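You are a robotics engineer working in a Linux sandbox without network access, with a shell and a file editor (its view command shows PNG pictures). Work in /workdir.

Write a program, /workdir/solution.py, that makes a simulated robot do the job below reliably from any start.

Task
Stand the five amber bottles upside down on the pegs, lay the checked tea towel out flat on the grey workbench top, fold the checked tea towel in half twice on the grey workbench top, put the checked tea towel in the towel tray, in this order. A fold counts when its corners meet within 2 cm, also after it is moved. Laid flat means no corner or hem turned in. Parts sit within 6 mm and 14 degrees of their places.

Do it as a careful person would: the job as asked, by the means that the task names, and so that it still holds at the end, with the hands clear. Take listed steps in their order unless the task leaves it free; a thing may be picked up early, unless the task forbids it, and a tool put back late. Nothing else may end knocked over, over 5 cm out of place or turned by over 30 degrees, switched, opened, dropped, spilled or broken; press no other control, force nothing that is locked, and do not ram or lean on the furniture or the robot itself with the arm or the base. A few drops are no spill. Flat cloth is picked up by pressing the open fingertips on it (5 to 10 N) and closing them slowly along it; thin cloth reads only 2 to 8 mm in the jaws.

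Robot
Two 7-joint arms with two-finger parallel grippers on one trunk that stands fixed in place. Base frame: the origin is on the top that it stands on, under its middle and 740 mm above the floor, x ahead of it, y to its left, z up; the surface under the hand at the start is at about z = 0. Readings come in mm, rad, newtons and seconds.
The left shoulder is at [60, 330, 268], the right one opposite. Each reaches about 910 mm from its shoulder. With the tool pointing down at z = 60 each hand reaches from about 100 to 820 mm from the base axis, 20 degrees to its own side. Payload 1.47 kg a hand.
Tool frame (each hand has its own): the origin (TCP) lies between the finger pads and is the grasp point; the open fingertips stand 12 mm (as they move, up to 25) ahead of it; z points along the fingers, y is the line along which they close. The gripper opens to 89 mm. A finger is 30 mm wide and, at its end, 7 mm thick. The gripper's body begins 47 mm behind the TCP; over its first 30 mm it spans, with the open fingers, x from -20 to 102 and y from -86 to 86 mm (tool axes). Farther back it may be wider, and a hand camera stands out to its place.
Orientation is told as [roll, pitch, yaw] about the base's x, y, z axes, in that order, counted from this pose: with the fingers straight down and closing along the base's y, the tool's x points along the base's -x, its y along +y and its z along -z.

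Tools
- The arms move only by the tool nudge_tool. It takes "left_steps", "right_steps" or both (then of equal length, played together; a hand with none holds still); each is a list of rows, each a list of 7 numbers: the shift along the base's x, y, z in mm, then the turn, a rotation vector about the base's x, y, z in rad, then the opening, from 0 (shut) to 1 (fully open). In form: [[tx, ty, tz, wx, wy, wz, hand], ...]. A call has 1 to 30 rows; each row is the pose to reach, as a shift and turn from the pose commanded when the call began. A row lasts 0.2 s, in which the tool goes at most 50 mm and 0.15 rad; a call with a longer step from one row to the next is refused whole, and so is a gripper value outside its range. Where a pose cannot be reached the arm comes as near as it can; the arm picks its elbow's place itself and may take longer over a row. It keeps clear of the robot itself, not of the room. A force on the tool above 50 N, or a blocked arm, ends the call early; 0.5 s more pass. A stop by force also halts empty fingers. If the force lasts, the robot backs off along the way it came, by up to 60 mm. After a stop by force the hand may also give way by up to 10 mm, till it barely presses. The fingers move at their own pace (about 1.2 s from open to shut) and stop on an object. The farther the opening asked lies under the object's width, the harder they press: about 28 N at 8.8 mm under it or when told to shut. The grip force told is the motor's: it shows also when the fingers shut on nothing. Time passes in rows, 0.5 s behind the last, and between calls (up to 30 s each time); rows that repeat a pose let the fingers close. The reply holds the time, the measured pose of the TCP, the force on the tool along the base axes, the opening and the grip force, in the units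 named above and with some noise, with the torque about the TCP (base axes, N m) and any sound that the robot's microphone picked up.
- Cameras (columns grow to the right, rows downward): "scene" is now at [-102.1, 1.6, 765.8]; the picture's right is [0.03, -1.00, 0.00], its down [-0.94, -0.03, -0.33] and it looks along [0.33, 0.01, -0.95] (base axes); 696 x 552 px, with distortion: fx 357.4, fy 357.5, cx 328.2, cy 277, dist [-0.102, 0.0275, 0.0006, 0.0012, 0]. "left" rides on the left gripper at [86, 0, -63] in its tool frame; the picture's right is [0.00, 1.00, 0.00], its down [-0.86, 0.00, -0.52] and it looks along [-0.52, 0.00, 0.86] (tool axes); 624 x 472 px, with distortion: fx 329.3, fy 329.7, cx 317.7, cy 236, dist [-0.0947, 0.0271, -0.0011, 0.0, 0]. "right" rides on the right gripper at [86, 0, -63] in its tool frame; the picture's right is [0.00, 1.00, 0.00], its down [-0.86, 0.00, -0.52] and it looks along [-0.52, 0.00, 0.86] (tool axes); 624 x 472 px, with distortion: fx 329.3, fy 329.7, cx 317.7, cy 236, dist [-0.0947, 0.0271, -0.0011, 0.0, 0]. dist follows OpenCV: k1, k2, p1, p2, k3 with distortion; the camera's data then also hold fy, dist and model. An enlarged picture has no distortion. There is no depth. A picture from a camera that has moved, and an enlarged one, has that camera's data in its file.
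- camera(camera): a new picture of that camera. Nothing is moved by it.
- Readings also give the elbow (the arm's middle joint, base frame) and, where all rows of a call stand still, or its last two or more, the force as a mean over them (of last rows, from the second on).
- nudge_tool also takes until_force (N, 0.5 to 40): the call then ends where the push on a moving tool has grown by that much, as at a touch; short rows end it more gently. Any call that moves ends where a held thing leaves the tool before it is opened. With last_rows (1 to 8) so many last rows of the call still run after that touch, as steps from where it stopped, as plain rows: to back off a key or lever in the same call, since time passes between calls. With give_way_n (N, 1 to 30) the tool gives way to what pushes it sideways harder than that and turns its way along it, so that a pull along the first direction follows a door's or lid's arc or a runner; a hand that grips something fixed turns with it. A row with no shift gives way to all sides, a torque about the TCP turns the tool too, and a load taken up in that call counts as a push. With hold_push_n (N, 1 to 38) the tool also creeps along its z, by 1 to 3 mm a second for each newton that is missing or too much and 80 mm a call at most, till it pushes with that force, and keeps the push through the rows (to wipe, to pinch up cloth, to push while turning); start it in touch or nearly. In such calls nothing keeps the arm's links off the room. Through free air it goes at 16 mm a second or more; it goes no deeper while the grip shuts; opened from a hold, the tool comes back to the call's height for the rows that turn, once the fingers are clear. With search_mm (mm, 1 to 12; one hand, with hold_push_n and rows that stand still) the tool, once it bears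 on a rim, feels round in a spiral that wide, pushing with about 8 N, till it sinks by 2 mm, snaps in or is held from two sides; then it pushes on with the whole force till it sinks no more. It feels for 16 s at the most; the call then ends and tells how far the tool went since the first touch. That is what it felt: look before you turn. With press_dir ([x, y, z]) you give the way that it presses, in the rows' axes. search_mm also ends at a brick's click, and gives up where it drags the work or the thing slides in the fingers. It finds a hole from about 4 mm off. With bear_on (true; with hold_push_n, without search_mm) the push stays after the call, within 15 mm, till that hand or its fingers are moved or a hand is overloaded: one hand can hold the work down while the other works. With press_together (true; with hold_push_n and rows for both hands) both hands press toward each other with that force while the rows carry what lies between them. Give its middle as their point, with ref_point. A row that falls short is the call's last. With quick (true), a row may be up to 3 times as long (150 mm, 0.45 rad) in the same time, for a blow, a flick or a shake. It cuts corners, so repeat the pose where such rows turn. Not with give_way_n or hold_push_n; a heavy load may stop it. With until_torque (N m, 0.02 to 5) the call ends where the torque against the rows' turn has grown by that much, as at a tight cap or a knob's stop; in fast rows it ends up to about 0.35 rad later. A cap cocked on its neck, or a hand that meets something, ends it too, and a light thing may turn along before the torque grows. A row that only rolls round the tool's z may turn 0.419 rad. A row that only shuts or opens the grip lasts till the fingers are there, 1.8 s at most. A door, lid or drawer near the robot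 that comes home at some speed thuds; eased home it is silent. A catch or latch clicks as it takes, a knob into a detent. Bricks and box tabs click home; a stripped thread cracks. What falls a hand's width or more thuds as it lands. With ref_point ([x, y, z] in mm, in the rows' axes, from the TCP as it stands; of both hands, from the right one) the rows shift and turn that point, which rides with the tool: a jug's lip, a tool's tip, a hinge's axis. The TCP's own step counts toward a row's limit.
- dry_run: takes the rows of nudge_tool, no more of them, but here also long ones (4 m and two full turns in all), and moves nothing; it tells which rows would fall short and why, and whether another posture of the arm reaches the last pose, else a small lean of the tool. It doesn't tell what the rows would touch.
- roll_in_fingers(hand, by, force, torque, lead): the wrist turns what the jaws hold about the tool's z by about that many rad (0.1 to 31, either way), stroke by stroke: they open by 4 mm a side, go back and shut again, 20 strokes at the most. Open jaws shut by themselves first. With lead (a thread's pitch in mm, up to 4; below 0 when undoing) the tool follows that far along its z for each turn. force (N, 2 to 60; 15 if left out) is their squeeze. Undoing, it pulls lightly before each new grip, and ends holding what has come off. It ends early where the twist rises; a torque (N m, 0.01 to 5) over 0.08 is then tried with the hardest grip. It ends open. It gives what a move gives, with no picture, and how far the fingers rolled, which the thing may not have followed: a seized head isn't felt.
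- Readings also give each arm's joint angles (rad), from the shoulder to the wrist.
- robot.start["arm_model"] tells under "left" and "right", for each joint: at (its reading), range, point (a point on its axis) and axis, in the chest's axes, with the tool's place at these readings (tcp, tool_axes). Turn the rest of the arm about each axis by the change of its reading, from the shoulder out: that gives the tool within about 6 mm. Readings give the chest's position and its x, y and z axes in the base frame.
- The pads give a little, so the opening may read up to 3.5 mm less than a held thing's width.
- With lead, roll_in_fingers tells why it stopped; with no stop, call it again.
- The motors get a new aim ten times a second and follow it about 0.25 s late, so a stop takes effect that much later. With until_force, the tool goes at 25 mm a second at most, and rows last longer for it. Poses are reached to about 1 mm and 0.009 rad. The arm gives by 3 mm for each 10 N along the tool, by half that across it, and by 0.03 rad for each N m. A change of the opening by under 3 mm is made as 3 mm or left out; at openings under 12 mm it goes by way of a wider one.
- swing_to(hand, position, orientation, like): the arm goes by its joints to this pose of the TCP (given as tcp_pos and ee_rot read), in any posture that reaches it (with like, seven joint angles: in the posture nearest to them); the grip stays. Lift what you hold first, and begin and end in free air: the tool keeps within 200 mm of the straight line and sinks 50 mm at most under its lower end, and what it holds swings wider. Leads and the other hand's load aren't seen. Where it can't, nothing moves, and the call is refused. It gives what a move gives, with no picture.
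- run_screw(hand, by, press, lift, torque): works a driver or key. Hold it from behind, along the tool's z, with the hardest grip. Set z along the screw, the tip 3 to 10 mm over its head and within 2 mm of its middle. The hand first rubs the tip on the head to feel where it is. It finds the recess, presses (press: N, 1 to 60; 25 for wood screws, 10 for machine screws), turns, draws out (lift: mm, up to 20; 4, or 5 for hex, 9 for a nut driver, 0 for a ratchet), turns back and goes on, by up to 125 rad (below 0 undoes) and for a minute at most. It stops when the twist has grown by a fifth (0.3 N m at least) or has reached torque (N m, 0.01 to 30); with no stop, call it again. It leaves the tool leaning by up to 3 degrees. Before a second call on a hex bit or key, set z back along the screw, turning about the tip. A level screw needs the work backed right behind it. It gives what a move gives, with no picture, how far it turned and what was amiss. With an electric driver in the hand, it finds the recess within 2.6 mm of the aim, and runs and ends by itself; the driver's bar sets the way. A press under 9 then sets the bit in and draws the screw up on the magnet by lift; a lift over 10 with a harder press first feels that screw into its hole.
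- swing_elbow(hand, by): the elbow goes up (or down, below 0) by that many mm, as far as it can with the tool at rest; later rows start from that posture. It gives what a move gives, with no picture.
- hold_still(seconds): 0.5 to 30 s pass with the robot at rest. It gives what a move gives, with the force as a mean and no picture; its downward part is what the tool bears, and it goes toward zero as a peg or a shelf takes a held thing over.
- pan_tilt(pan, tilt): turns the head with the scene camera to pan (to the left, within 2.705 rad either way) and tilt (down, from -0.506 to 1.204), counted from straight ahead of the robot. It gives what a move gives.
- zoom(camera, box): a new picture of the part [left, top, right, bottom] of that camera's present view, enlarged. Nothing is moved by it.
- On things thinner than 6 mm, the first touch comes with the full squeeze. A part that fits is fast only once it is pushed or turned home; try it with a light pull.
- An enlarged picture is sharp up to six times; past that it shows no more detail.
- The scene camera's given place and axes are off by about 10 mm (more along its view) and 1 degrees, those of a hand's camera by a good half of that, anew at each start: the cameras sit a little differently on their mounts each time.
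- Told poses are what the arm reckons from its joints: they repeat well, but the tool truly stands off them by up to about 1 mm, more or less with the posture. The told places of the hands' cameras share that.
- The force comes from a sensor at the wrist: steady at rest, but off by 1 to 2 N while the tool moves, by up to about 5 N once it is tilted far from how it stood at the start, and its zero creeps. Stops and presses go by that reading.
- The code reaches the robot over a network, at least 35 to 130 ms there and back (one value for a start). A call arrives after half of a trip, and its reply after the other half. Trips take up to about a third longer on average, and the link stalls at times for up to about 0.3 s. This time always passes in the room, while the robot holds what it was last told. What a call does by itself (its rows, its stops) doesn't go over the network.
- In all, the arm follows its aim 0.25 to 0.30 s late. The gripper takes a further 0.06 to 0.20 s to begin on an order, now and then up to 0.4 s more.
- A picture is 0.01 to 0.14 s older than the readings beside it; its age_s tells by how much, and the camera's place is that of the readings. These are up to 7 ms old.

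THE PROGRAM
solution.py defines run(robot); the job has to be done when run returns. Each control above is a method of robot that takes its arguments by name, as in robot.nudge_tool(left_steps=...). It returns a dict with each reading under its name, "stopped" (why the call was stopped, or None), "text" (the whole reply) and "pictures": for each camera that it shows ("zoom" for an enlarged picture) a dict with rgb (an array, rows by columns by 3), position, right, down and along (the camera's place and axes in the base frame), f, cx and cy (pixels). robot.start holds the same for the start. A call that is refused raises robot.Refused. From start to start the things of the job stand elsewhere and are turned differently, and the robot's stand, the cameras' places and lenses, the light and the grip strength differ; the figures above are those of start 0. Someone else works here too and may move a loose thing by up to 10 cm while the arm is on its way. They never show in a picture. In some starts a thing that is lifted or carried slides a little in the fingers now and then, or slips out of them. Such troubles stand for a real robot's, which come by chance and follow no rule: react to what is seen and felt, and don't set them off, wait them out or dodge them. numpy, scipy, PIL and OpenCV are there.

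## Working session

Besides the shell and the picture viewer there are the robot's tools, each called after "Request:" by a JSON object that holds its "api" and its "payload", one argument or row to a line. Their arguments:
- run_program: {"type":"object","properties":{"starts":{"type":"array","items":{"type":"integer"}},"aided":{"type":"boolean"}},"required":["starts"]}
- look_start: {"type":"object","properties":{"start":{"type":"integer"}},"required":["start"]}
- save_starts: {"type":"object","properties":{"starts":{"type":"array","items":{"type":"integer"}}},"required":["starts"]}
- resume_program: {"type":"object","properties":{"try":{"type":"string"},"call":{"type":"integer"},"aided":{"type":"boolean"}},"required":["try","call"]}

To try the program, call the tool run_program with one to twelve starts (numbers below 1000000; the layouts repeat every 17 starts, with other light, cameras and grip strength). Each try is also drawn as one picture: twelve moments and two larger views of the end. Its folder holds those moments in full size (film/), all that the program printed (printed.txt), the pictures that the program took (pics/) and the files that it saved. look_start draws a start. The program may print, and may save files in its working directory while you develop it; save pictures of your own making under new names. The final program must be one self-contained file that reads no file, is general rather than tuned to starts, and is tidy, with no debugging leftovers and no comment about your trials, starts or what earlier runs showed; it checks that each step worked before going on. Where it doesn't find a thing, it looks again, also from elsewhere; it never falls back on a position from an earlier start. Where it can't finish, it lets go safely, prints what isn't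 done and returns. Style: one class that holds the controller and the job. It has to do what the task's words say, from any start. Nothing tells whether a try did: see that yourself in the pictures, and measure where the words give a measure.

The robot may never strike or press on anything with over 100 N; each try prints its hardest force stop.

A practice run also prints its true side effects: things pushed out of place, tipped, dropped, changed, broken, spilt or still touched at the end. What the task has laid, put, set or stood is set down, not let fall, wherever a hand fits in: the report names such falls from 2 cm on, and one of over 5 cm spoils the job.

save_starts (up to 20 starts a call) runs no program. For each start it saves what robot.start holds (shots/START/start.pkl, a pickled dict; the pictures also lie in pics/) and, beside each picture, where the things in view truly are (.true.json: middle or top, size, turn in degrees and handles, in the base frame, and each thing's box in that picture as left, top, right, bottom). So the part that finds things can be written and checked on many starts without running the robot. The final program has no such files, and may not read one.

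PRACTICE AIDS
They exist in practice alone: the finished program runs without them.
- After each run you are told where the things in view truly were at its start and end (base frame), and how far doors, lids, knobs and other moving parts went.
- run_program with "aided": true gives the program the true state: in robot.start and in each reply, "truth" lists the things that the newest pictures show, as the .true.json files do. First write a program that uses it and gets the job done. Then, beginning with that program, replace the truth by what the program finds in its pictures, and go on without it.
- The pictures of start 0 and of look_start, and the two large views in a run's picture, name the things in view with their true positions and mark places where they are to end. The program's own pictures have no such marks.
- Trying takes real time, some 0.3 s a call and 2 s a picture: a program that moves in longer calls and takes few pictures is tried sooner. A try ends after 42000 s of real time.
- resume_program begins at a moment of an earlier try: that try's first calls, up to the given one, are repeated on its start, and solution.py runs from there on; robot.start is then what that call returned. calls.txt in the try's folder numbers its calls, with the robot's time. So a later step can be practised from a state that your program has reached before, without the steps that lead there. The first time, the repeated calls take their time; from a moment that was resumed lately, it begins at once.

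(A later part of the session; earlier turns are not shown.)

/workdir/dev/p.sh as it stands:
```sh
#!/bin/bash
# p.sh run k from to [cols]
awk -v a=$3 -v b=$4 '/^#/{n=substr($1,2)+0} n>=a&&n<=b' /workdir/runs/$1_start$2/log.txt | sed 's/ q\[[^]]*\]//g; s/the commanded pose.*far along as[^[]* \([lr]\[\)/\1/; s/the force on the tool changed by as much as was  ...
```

```bash
cd /workdir; for k in 102 103 105 106 108 109 110 111 112 114 115 118; do echo -n "== $k: "; awk '/^#/{n=$1; if($2=="see_towel")s=n} /^   lay/{printf "L%s%s ", s, substr($0,8,19)} /^   pinch/{printf "p%s ", s} /^   diagonal/{printf "D%d ", $2} /^   short/{printf "S%d | ", $2}' runs/032_start$k/log.txt | sed "s/[(' ]left[', ]*/l/g; s/[(' ]right[', ]*/r/g"; echo; done
```

```text
== 102: p#182 p#191 D385 L#200[] p#207 D379 L#216[(1.8, r203 p#220 S183 | p#236 p#245 D455 L#254[(2.7, l169) p#261 D483 L#270[(0.4, r246 p#279 D461 L#288[(0.5, r240 p#292 p#303 D463 L#313[(0.4, r246 p#317 S211 | 
== 103: p#179 p#188 D366 L#197[(3.0, l160) p#204 D422 L#213[(1.6, r189 p#217 S186 | 
== 105: p#181 p#189 p#198 D468 L#207[(0.7, l227) p#211 S241 | 
== 106: p#192 p#201 D348 p#212 D393 L#221[] p#228 D445 L#237[(1.3, l206) p#241 S210 | p#257 p#266 D470 L#275[(2.4, r174 p#282 D468 L#291[(4.0, l185) p#295 S207 | p#310 p#319 D427 L#328[] p#335 D485 L#344[] p#351 D479 L#360[(0.9, l216) p#364 S262 | 
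== 108: p#179 p#188 D362 p#199 D377 L#208[] p#215 D385 L#224[(1.3, l199) p#233 D430 L#242[(1.4, l197) p#251 D495 L#260[(1.4, l194) p#264 S241 | p#279 p#288 D397 L#297[(0.6, l243) p#306 D482 L#315[(0.3, l244) p#319 S259 | p#335 p#344 D393 L#353[(2.3, r173 p#360 D390 L#369[] p#376 D429 L#385[(4.6, r185 p#389 S193 | p#404 p#413 D334 p#424 D425 L#433[(0.7, r241 p#442 D454 L#451[(0.4, r246 p#460 D413 L#469[(0.4, r251 p#473 S224 | p#511 p#520 D369 L#529[] p#536 D387 L#545[] p#552 D374 L#561[] 
== 109: p#206 p#215 p#223 D344 p#234 D420 L#243[] p#250 D467 L#259[(0.3, l261) p#268 D471 L#277[(1.0, l243) p#281 S240 | p#371 p#386 D290 p#397 D468 L#406[(2.0, l177) p#410 S215 | p#555 p#584 p#613 p#642 p#671 p#690 D235 
== 110: p#179 p#188 D360 p#199 D369 L#208[] p#215 D505 L#224[(2.9, l207) p#228 S221 | 
== 111: p#168 p#177 D389 L#186[] p#193 D370 L#202[] p#209 D414 L#218[] p#225 D422 L#234[] p#241 D520 L#250[(0.4, l268) p#254 S271 | p#327 p#335 p#407 p#478 p#487 D494 L#496[(0.4, l261) p#500 p#508 S272 | 
== 112: p#183 p#192 D383 L#201[] p#208 D400 L#217[] p#224 D375 L#233[] p#240 D399 L#249[] p#256 D430 L#265[(4.9, l214) p#274 D470 L#283[(5.0, l220) p#287 S176 | p#303 p#312 D425 L#321[] p#328 D507 L#337[(2.9, r230 p#341 S241 | 
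== 114: p#179 p#188 D376 L#197[] p#204 D393 L#213[(2.9, r174 p#217 S176 | p#235 p#244 D421 L#253[(0.2, l243) p#257 S250 | 
== 115: p#166 p#175 D360 p#186 p#194 D427 L#203[(0.8, l219) p#207 S209 | 
== 118: p#185 p#194 D350 p#205 D377 L#214[(3.3, r170 p#218 S176 | p#236 p#251 D294 p#262 D475 L#271[(2.7, l186) p#275 S213 | p#344 p#352 p#361 D389 L#370[(1.1, l259) p#374 S276 | p#447 p#455 p#463 p#472 D399 L#481[(2.0, l185) p#488 D496 L#497[(3.1, l190) p#501 S186 | p#579 p#587 p#596 D395 L#605[(1.7, l200) p#612 D508 L#621[(2.1, l205) p#625 S218 | p#698 
```

```bash
cd /workdir; dev/p.sh 032 108 295 308 180; python3 dev/fl.py 032 5 c 108:297,301,433,437,242 102:270,274,288,292 109:263
```

```text
#295 together nudge t=585.8  l[200.5, 342.4, 355.7][-0.00, -0.74, 3.14] F[0.2, -1.0, -0.1] w4.0 r[200.1, -43.6, 355.1][0.00, 0.00, 3.13] F[0.0, 1.4, 0.3] w3.3
#296 together nudge t=590.0  l[514.2, 336.8, 100.4][-0.00, 0.00, -3.14] F[0.4, -0.5, -0.1] w4.0 r[514.7, -38.8, 99.4][0.0, 0.00, -3.14] F[0.0, 0.6, 0.2] w2.6
#297 see_towel zoom t=590.0  
   lay [(0.6, 'left', 243), (1.1, 'left', 242)]
#298 take_flap nudge t=591.4  r[484.8, -26.8, 85.8][0.00, 0.00, -3.14] F[-0.3, 0.3, 0.3] w2.6
#299 let_go nudge t=593.8  r[484.3, -26.9, 159.4][0.00, 0.00, -3.14] F[-0.1, -0.2, 0.1] w54.1
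#300 take_flap nudge t=595.3  l[520.3, 341.1, 84.9][0.17, -0.25, 3.11] F[0.3, 0.0, 0.0] w4.0 r[484.9, -27.3, 235.1][0.00, 0.00, 3.14] F[0.0, -0.2, 0.6] w54.1
#301 see_towel zoom t=595.3  
#302 attempt_swing swing t=598.4  r[470.4, -179.2, 319.5][0.0, 0.00, -1.93] F[-0.1, 0.4, 0.0] w54.1
#303 ascend nudge t=600.1  l[520.4, 341.3, 220.5][0.0, 0.00, -3.13] F[0.3, -0.1, -0.2] w4.0
#304 take_trailing nudge t=604.3  l[234.9, 1.0, 559.6][0.01, 0.08, 2.22] F[0.2, 0.2, -0.5] w3.6
#305 take_trailing nudge t=608.3  l[575.2, 260.8, 278.7][-0.00, 0.00, 2.22] F[0.1, 0.0, -0.8] w3.6
#306 see_towel zoom t=608.3  
   pinch right [346.31, 35.8] 2.16 54
#307 pinch nudge t=613.5  r[346.1, 35.8, 45.5][0.0, -0.00, 2.16] F[0.0, 0.2, 0.6] w54.1
#308 pinch nudge t=614.8  r[346.5, 35.9, 26.1][0.00, -0.00, 2.16] F[0.0, 0.3, 0.6] w54.1
```

View /tmp/a.png

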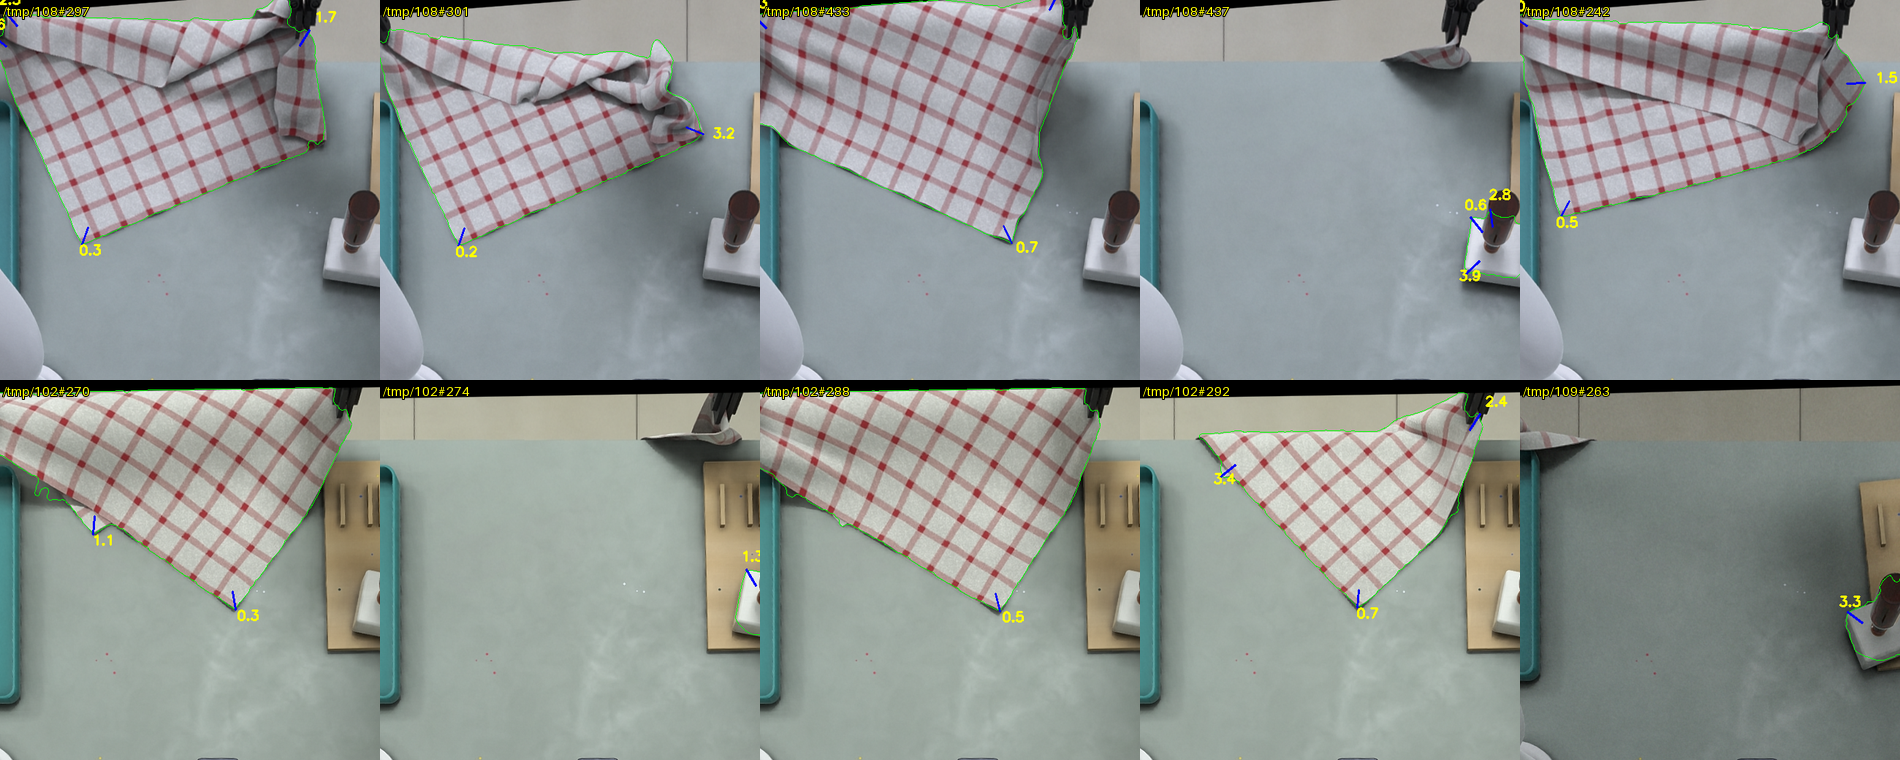

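```bash
cd /workdir; wc -l src/*.py; cat src/f_cloth.py
```

```text
   254 src/a_geo.py
   109 src/b_arm.py
   147 src/b_cloth.py
   270 src/c_ctl.py
   434 src/d_bottles.py
   175 src/e_bench.py
   339 src/f_cloth.py
    82 src/g_job.py
     9 src/x1.py
    43 src/x2.py
    56 src/x3.py
     8 src/x4.py
     2 src/x5.py
    13 src/x6.py
    16 src/y_oracle.py
    37 src/z_dev.py
  1994 total

    # ------------------------------------------------------------ handling cloth

    def abreast(self, middle, span, yaws, angle=0.0, tucks=0.0):
        """Poses for both hands on either side of a place, on a line along y turned by angle."""
        across = np.r_[toward(angle + PI / 2), 0] * span / 2
        return {hand: self.over(hand, middle + SIDE[hand] * across, yaw + angle, tuck=tuck)
                for hand, yaw, tuck in zip(HANDS, yaws, np.broadcast_to(tucks, 2))}

    def together(self, poses, step=25, rest=0):
        self.go(step, rest, **{hand: [pose[hand] for pose in poses] for hand in HANDS})

    def holds(self, *hands, least=1.0):
        return all(least < self.gap(hand) < 20 and self.width[hand] == 0 for hand in hands)

    def pinch(self, **grasps):
        """Presses the open fingertips on the cloth at (place, yaw, opening) and closes them along it."""
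        self.go(rest=1, **{hand: [self.over(hand, [*place, 160], yaw, width), (np.r_[place, finger_lead(width) + 22], tool_axes(yaw), None)]
                           for hand, (place, yaw, width) in grasps.items()})
        self.attempt(9, options=dict(until_force=5), **{hand: [(np.r_[place, finger_lead(width) + 4], None, None)]
                                                        for hand, (place, yaw, width) in grasps.items()})
        shares = [1, 1, 1, 1, 2 / 3, 1 / 3, 0, 0]
        self.rows(dict(hold_push_n=8), **{hand: [[0] * 6 + [share * grasp[2]] for share in shares] for hand, grasp in grasps.items()})
        return self.holds(*grasps)

    def pinch_corner(self, hand, find):
        """Makes the best pinch that find offers and lifts it a little; looks and tries again where it slips."""
        tried = []
        for _ in range(3):
            choices = find(hand, tried)
            if not choices:
                return False
            _, place, yaw, width = min(choices, key=lambda choice: choice[0] + sum(norm(choice[1] - old) < 15 for old in tried))
            self.log("pinch", hand, place, yaw, width)  # DEV
            tried.append(place)
            self.ascend([hand], 160)
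            if not (self.holds(OTHER[hand]) or self.attempt_swing(hand, self.over(hand, [*place, 220], yaw))):
                continue
            if self.pinch(**{hand: (place, yaw, width)}) and self.attempt(25, **{hand: [self.raised(hand, 50)]}) and self.holds(hand, least=1.8):
                return True
            self.let_go([hand], 60)
            self.park([hand])
        return False

    def let_go(self, hands, width):
        self.rows(**{hand: [[*(-back * self.pose(hand)[1][:, 2]), 0, 0, 0, width] for back in (0, 0, 10, 35, 75)] for hand in hands})

    def put_down(self):
        """Lets go of the towel; the hand that holds it higher first draws it onto the lane."""
        holder = max((hand for hand in HANDS if self.holds(hand)), key=lambda hand: self.place(hand)[2], default=None)
        for hand in HANDS:
            if hand != holder:
                self.let_go([hand], 50)
                self.park([hand])
        if holder:
            self.ascend([holder], 220)
            self.attempt(30, **{holder: [self.over(holder, [x, self.lane, z], PI) for x, z in ((430, 260), (300, 70))]})
            self.let_go([holder], 50)

    def stretch(self, most):
        """Draws the hands apart till the cloth between them is taut; returns their distance."""
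        self.raise_elbow(*HANDS)
        across = self.place("left") - self.place("right")
        shifts = 6 * np.arange(1, np.clip((most - norm(across)) / 12 + 1, 2, 30))
        self.rows(dict(until_force=3), **{hand: [[*(SIDE[hand] * shift * unit(across)), 0, 0, 0, 0] for shift in shifts] for hand in HANDS})
        if not self.holds(*HANDS):
            raise RuntimeError("the towel slipped out")
        return norm(self.place("left") - self.place("right"))

    def hem_poses(self, places, tilts, width, angle=0.0, under=0):
        """Both hands closing along x with their fingertips at these places, tilted back toward the robot.

        With under = 1 the places are those of the outer fingers' tips."""
        poses = {}
        for hand, tilt in zip(places, np.broadcast_to(tilts, 2)):
            yaw, *splays = self.stance[hand]
            splay = np.interp(places[hand][0], [330, 450], splays)
            frame = turn(UP * angle) @ turn([0, tilt, 0])
            axes = frame @ turn([-SIDE[hand] * splay, 0, 0]) @ tool_axes(yaw)
            back = finger_lead(width) * axes[:, 2] - 15 * np.sin(splay) * frame[:, 2] + under * width / 2 * frame[:, 0]
            poses[hand] = (places[hand] - back, axes, width)
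        return poses

    def hem_way(self, way, width=0, under=0):
        """Poses along a way of (x or both hands' x, z, tilt), each hand at its own y; near its base it tilts back more."""
        poses = []
        for x, z, tilt in way:
            places = {hand: np.array([own, self.sides[hand], z]) for hand, own in zip(HANDS, np.broadcast_to(x, 2))}
            least = np.interp([norm(places[hand][:2] - BASE[hand]) for hand in HANDS], [230, 262, 340, 420], [0.14, 0, -0.25, -0.5])
            poses.append(self.hem_poses(places, np.maximum(tilt, least), width, 0.0, under))
        return poses

    def slide(self, places, shifts):
        """Presses the fingertips on the cloth at these places and moves it by the shifts."""
        self.together([self.hem_poses({hand: np.r_[places[hand], z] for hand in HANDS}, 0, 16) for z in (90, 6)], 35, 1)
        count = int(max(norm(shift) for shift in shifts.values()) / 8) + 2
        shares = np.r_[np.zeros(4), np.linspace(0, 1, min(count, 24))[1:], 1]
        self.rows(dict(hold_push_n=8, press_dir=[0, 0, -1]),
                  **{hand: [[*(share * shifts[hand]), 0, 0, 0, 0, 16] for share in shares] for hand in HANDS})
        self.together([{hand: self.raised(hand, 110) for hand in HANDS}], 30)

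    def push_out(self, towel, stance, overhang, span, offset=0.0):
        """Slides the towel till its far edge overhangs the bench, ready for hands so far apart about an offset from
        that edge's middle; returns the towel's corners as they lie then."""
        self.stance = stance
        overhang += (0, 5, -3)[self.misses % 3]
        for hand in HANDS:
            self.swing(hand, self.hem_poses({hand: np.array([self.edge - 30, self.lane + SIDE[hand] * 190, 210])}, 0, 16)[hand])
        for last in (False, False, True):
            corners = fit_sheet(towel)[0]
            middle = corners[1:3, 1].mean()
            self.sides = {hand: middle + offset + SIDE[hand] * span / 2 for hand in HANDS}
            hems = {hand: rim(towel, y, 1) for hand, y in self.sides.items()}
            aside = np.clip(middle, self.lane - 12, self.lane + 12) - middle
            self.log("push", np.array(list(hems.values())) - self.edge, aside)  # DEV
            if last or abs(aside) < 10 and all(abs(self.edge + overhang - x) < 4.5 for x in hems.values()):
                return corners
            inside = np.clip(list(self.sides.values()), self.right_bound + 20, self.left_bound() - 24)
            self.slide({hand: np.array([min(hems[hand], self.edge) - 55, y]) for hand, y in zip(HANDS, inside)},
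                       {hand: np.array([self.edge + overhang - hems[hand], aside]) for hand in HANDS})
            towel = self.watch_towel()

    def take_hem(self, thickness=1.0):
        """Scoops up the edge of the cloth that overhangs the bench and grips it by its faces; jaws that read less than
        this thickness have missed a layer."""
        edge = self.edge
        self.together(self.hem_way([(edge + 22, 120, 0.3), (edge + 38, 30, 0.6)], 80, 1), 35, 1)
        self.peek("above")  # DEV
        self.together(self.hem_way([(edge + x, z, 0.6) for x, z in ((38, -26), (8, -25), (4, -9), (0, 5))], 80, 1), 15, 1)
        self.together([self.hem_way([(edge, 5, 0.6)], width, 1)[0] for width in (64, 48, 36, 24, 12, 0, 0)], 15, 1)
        self.misses = 0 if self.holds(*HANDS, least=1.0 if self.misses else thickness) else self.misses + 1
        if self.misses:
            self.drop_hem([20, 0, 30])
            raise RuntimeError("the towel's edge was missed")
        self.together(self.hem_way([(edge - 6, 30, 0.5)]), 15)
        before = {hand: self.place(hand)[1] for hand in HANDS}
        self.rows(dict(until_force=2), **{hand: [[0, SIDE[hand] * shift, 0, 0, 0, 0, 0] for shift in (2, 4, 6)] for hand in HANDS})
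        self.sides = {hand: self.sides[hand] + self.place(hand)[1] - before[hand] - SIDE[hand] for hand in HANDS}
        self.peek("gripped")  # DEV

    def shift_sides(self, shift):
        self.sides = {hand: y + shift for hand, y in self.sides.items()}

    def drop_hem(self, away=None):
        """Opens the jaws a little and draws the fingers off the cloth, by default along themselves."""
        ways = {hand: -45 * self.pose(hand)[1][:, 2] if away is None else np.array(away) for hand in HANDS}
        self.rows(**{hand: [[*(share * way), 0, 0, 0, 22] for share in (0, 0, 0, 0.3, 0.6, 1)] for hand, way in ways.items()})
        self.ascend(HANDS, 180)

    # ------------------------------------------------------------ spreading the towel

    def take_trailing(self, hand):
        """The other hand trails the towel over the lane, and this one takes the corner that is dragged last."""
        holder, side = OTHER[hand], SIDE[hand]
        self.park([hand])
        for lower in (0, 0, 130, 240):
            way = [self.over(holder, [x, self.lane + side * y, z], -2.23 * side)
                   for x, y, z in ((235, 110, 560 - lower), (280, 80, 505 - lower), (575, -150, 280 - 0.8 * lower))]
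            self.ascend([holder], 220)
            self.go(rest=5, **{holder: way[:1]})
            self.go(35, **{holder: way[1:]})
            if self.pinch_corner(hand, self.trailing_corner):
                return
        raise RuntimeError("no trailing corner was caught")

    def stretch_diagonal(self):
        """Lifts the towel by both hands and draws it taut; returns their distance."""
        span = np.clip(norm(self.place("left") - self.place("right")), 230, 380)
        self.together([{hand: self.raised(hand, 50) for hand in HANDS}, self.abreast([400, self.lane + 30, 380], span, (PI, PI))], 40)
        return self.stretch(560)

    def lay_diagonal(self, span, tolerance):
        """Lays down the two flaps that hang from the diagonal; returns the hand beside the better one and its length."""
        poses = [self.abreast([x, self.lane + 38, z], span - slack, (PI, PI))
                 for x, z, slack in ((200, 355, 12), (255, 285, 15), (335, 212, 20), (515, 100, 22))]
        self.together(poses[:1], 35, 4)
        self.together(poses[1:], 35)
        towel, held = self.watch_towel(290), {hand: self.fingertips(hand)[:2] for hand in HANDS}
        flaps = [(doubt, hand, norm(tip - held[hand])) for hand in HANDS for doubt, tip, _ in flap_tips(towel, held[hand])
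                 if doubt < tolerance and norm(tip - held[hand]) < norm(tip - held[OTHER[hand]]) + 10]
        self.log("lay", [(round(float(a), 1), b, int(c)) for a, b, c in flaps])  # DEV
        return min(flaps, default=(0, None, 0))[1:]

    def take_flap(self, hand):
        """The other hand leans aside, and this one lets go and takes the corner of the flap next to it."""
        holder = OTHER[hand]
        self.go(20, **{hand: [(self.place(hand) - [30, 12 * SIDE[hand], 15], None, None)]})
        self.let_go([hand], 54)
        axes = tool_axes(PI, 0.3 * toward(PI + 0.6 * SIDE[holder]))
        self.go(25, **{holder: [(self.fingertips(holder) - 15 * UP - 25 * axes[:, 2], axes, None)], hand: [self.raised(hand, 75)]})
        return self.pinch_corner(hand, self.flap_corner) and self.holds(holder)

    def take_short_side(self, towel):
        """Takes trailing corners, hand after hand, till two opposite ones are held, and then the one next to either;
        returns the hands' yaws at which that short side hangs untwisted."""
        holder = "right" if towel["outline"][:, 1].mean() < self.lane + 200 else "left"
        if not self.pinch_corner(holder, self.loose_corner):
            raise RuntimeError("the towel could not be picked up")
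        for rounds in range(6):
            self.take_trailing(OTHER[holder])
            span = self.stretch_diagonal()
            self.log("diagonal", span)  # DEV
            better, length = self.lay_diagonal(span, 3.2 + 0.9 * rounds) if span > 0.8 * TOWEL_LENGTH else (None, 0)
            if length < (160 if rounds else 215):
                self.let_go([holder], 54)
                holder = OTHER[holder]
            elif self.take_flap(OTHER[better]):
                return [SIDE[hand] * (PI + 0.8 if hand == better else 0.25) for hand in HANDS]
            else:
                holder = better
        raise RuntimeError("the corners of a short side were not caught")

    def spread(self, towel):
        """Hangs the towel from the corners of a short side and draws it in over the bench's far edge."""
        def clear_of_rack(x, y, z, tuck):
            eased = [yaw if abs(yaw) < 1 else np.interp(x, [220, 320], [np.copysign(PI, yaw), yaw]) for yaw in yaws]
            slack = np.interp(x, [220, 400], [16, 0])
            for up in range(0, 130, 6):
                poses = self.abreast([x, y, z + up], max(176, span - slack), eased, tucks=tuck)
                if all(clearance(*pose[:2], 30, self.rack, self.standing(), False) > 8 for pose in poses.values()):
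                    break
            return poses

        yaws = self.take_short_side(towel)
        self.together([{hand: self.raised(hand, 110) for hand in HANDS}, self.abreast([540, self.lane, 440], 176, yaws)], 35)
        span = max(176, self.stretch(300) - 8)
        self.log("short", span)  # DEV
        self.peek("short")  # DEV
        end = min(self.lane, max(185 - span / 2, self.right_bound + 15 + span / 2))
        way = [(570, self.lane, 330, 0), (400, self.lane, 170, 0.2), *np.linspace((300, self.lane, 125, 0.3), (200, end, 85, 0.2), 5),
               (175, end, 68, 0.15), (150, end, 50, 0.1)]
        self.together([clear_of_rack(*step) for step in way], 30)
        self.raise_elbow(*HANDS)
        self.let_go(HANDS, 30)
        self.together([clear_of_rack(240, end, 190, 0), self.abreast([330, self.lane, 230], 300, yaws)], 45)

    def spread_again(self, towel):
        """Takes the towel by the faces of its far hem and draws it in once more, which leaves no corner creased."""
        self.push_out(towel, WIDE, 15, TOWEL_WIDTH - 52)
        self.take_hem()
        self.shift_sides(self.lane - np.mean(list(self.sides.values())))
        self.together(self.hem_way([(480, 200, 0.1), (470, 400, -0.25), (545, 445, -0.45), (590, 420, -0.5)]), 35, 4)
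        self.peek("hang")  # DEV
        way = self.hem_way([(590, 330, -0.4), (400, 160, 0.1), (300, 105, 0.3), (200, 66, 0.55)])
        ends = [self.hem_way([(self.edge - TOWEL_LENGTH + 14, 34, (0.7, tilt))])[0] for tilt in (0.7, 0.6, 0.5, 0.4)]
        free = [end for end in ends if clearance(*end["right"], self.rack, self.standing(), False) > 28]
        self.together(way + (free or ends[-1:])[:1], 30, 1)
        self.peek("drawn")  # DEV
        self.drop_hem([-8, 0, 40])
        self.together([self.abreast([330, self.lane, 230], 300, (PI / 2, -PI / 2))], 45)

    # ------------------------------------------------------------ folding and stowing it

    def fold_over(self, corners, lift, flush, trim, thickness=1.0):
        """Takes the pushed-out towel by its far side and turns that over onto the near side, flush with the edges at
        these hands; it lifts that side by half the towel and lift, and trim (x, y) makes up for how the cloth settles."""
        height = (corners[1:3, 0].mean() - corners[::3, 0].mean()) / 2 + lift
        insets = {hand: corner[1] - self.sides[hand] for hand, corner in zip(HANDS, corners[2:0:-1])}
        depths = np.array([np.interp(self.sides[hand], corners[1:3, 1], corners[1:3, 0]) - self.edge for hand in HANDS])
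        self.take_hem(thickness)
        self.together(self.hem_way([(self.edge + 2, 100, 0.3), (self.edge + 22, height, 0.1)]), 20, 1)
        lower = self.watch_towel()
        near = np.array([rim(lower, self.sides[hand], -1) for hand in HANDS])
        rise = lower["outline"][np.abs(lower["outline"][:, 0] - near.mean() - 38) < 12, 1]
        shift = np.mean([SIDE[hand] * (SIDE[hand] * rise).max() - insets[hand] - self.sides[hand] for hand in flush])
        self.log("aim", near, depths, shift)  # DEV
        self.shift_sides(np.clip(shift, -30, 30) + trim[1])
        x = near + np.clip(depths, 8, 24) + trim[0]
        way = [(x + 195, 212, 0.05), (x + 120, 138, -0.05), (x + 55, 88, -0.15), (x + 12, 32, -0.25), (x, 16, -0.25)]
        self.together(self.hem_way([step for step in way if step[1] < height + 10]), 18, 1)
        self.peek("over")  # DEV
        self.drop_hem()

    def fold_across(self, towel):
        self.fold_over(self.push_out(towel, WIDE, 16, TOWEL_WIDTH - 52), lift=8, flush=HANDS, trim=(0, -4))

    def press_along(self, way):
        """Lowers the open fingertips onto the cloth at the first of these poses, and takes it along through the others."""
        def above(poses, up):
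            return {hand: (place + up * UP, axes, width) for hand, (place, axes, width) in poses.items()}

        for hand, pose in above(way[0], 186).items():
            self.swing(hand, pose)
        self.go(35, 1, **{hand: [above(way[0], up)[hand] for up in (56, 0)] for hand in way[0]})
        self.attempt(25, options=dict(hold_push_n=7, press_dir=[0, 0, -1]), **{hand: [poses[hand] for poses in way[:1] * 3 + way + way[-1:]] for hand in way[0]})
        self.peek("turned")  # DEV
        self.attempt(30, **{hand: [self.raised(hand, 20)] for hand in way[0]})
        self.ascend(way[0], 130)

    def turn_towel(self, towel):
        """Turns the doubled towel on the bench, by a hand near each short side, till those face along x."""
        def poses(angle, middle):
            return {hand: (np.r_[middle + SIDE[hand] * (TOWEL_WIDTH / 2 - 31) * toward(angle + PI / 2), finger_lead(80) + 7],
                           tool_axes(angle + SIDE[hand] * PI / 2), 80) for hand in HANDS}

        def inside(angle, middle):
            """The nearest middle at which the corners keep clear of the edge and the rack."""
            reach = np.abs([toward(angle), toward(angle + PI / 2)]).T @ [TOWEL_LENGTH / 4, TOWEL_WIDTH / 2]
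            return np.array([min(middle[0], self.edge - 5 - reach[0]), max(middle[1], self.right_bound + 10 + reach[1])])

        corners = fit_sheet(towel)[0]
        axis = max(corners[2] + corners[3] - corners[0] - corners[1], corners[0] + corners[3] - corners[1] - corners[2], key=norm)
        start, middle = (heading(axis) + PI / 4) % PI - 3 * PI / 4, corners.mean(0)
        steps = np.linspace([start, *middle], [-PI / 2, middle[0], self.lane], 25)[1:]
        self.press_along([poses(start, middle)] + [poses(step[0], inside(step[0], step[1:])) for step in steps])
        self.go(left=[self.over("left", [500, self.lane + 170, 270], PI / 2)], right=[self.over("right", [330, self.lane - 170, 250], -PI / 2)])

    def fold_along(self, towel):
        self.hems_out = False
        self.fold_over(self.push_out(towel, NARROW, 19, 171, 2), lift=-17, flush=["left"], trim=(4, 0), thickness=2.15)

    def spin_towel(self, towel):
        """Turns the folded towel on the bench, by one hand on its middle, till its open side faces the far edge."""
        middle = fit_sheet(towel)[0].mean(0)
        shift = [min(middle[0], self.edge - 145), self.lane] - middle
        self.press_along([{"left": (np.r_[middle + min(3 * share, 1) * shift, finger_lead(80) + 10], tool_axes(0.1 + share * PI), 80)}
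                          for share in np.linspace(0, 1, 25)])
        self.hems_out = True

    def stow(self, towel):
        """Takes the folded towel by all layers of its open side and lays it down in the tray."""
        if not self.hems_out:
            self.spin_towel(towel)
            towel = self.find_towel()
        self.return_tray(towel["outline"][:, 1].max() + 14)
        middle = self.push_out(self.watch_towel(), NARROW, 20, 162, -3)[:, 1].mean()
        self.take_hem()
        self.together(self.hem_way([(self.edge - 28, 90, 0.4), (self.edge - 73, 185, 0.2)]), 25)

        def over_tray(along, z):
            centre, angle = self.tray[:2], self.tray[2]
            places = {hand: np.r_[centre + along * toward(angle) + (self.sides[hand] - middle) * toward(angle + PI / 2), z] for hand in HANDS}
            return self.hem_poses(places, (np.interp(places["left"][0], [210, 300, 380], [0.65, 0.4, 0.3]), 0.15), 0, angle)
        self.together([over_tray(-95, 185)], 30, 3)
        self.peek("hang3")  # DEV
        self.together([over_tray(*step) for step in ((-95, 155), (-65, 125), (-20, 92), (70, 38), (108, 22))], 18, 1)
        self.peek("down")  # DEV
        self.drop_hem()
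        self.go(right=[self.over("right", [430, self.tray[1] - 220, 250], -PI / 2)], left=[self.over("left", [420, self.tray[1] + 180, 250], -PI / 2)])
```

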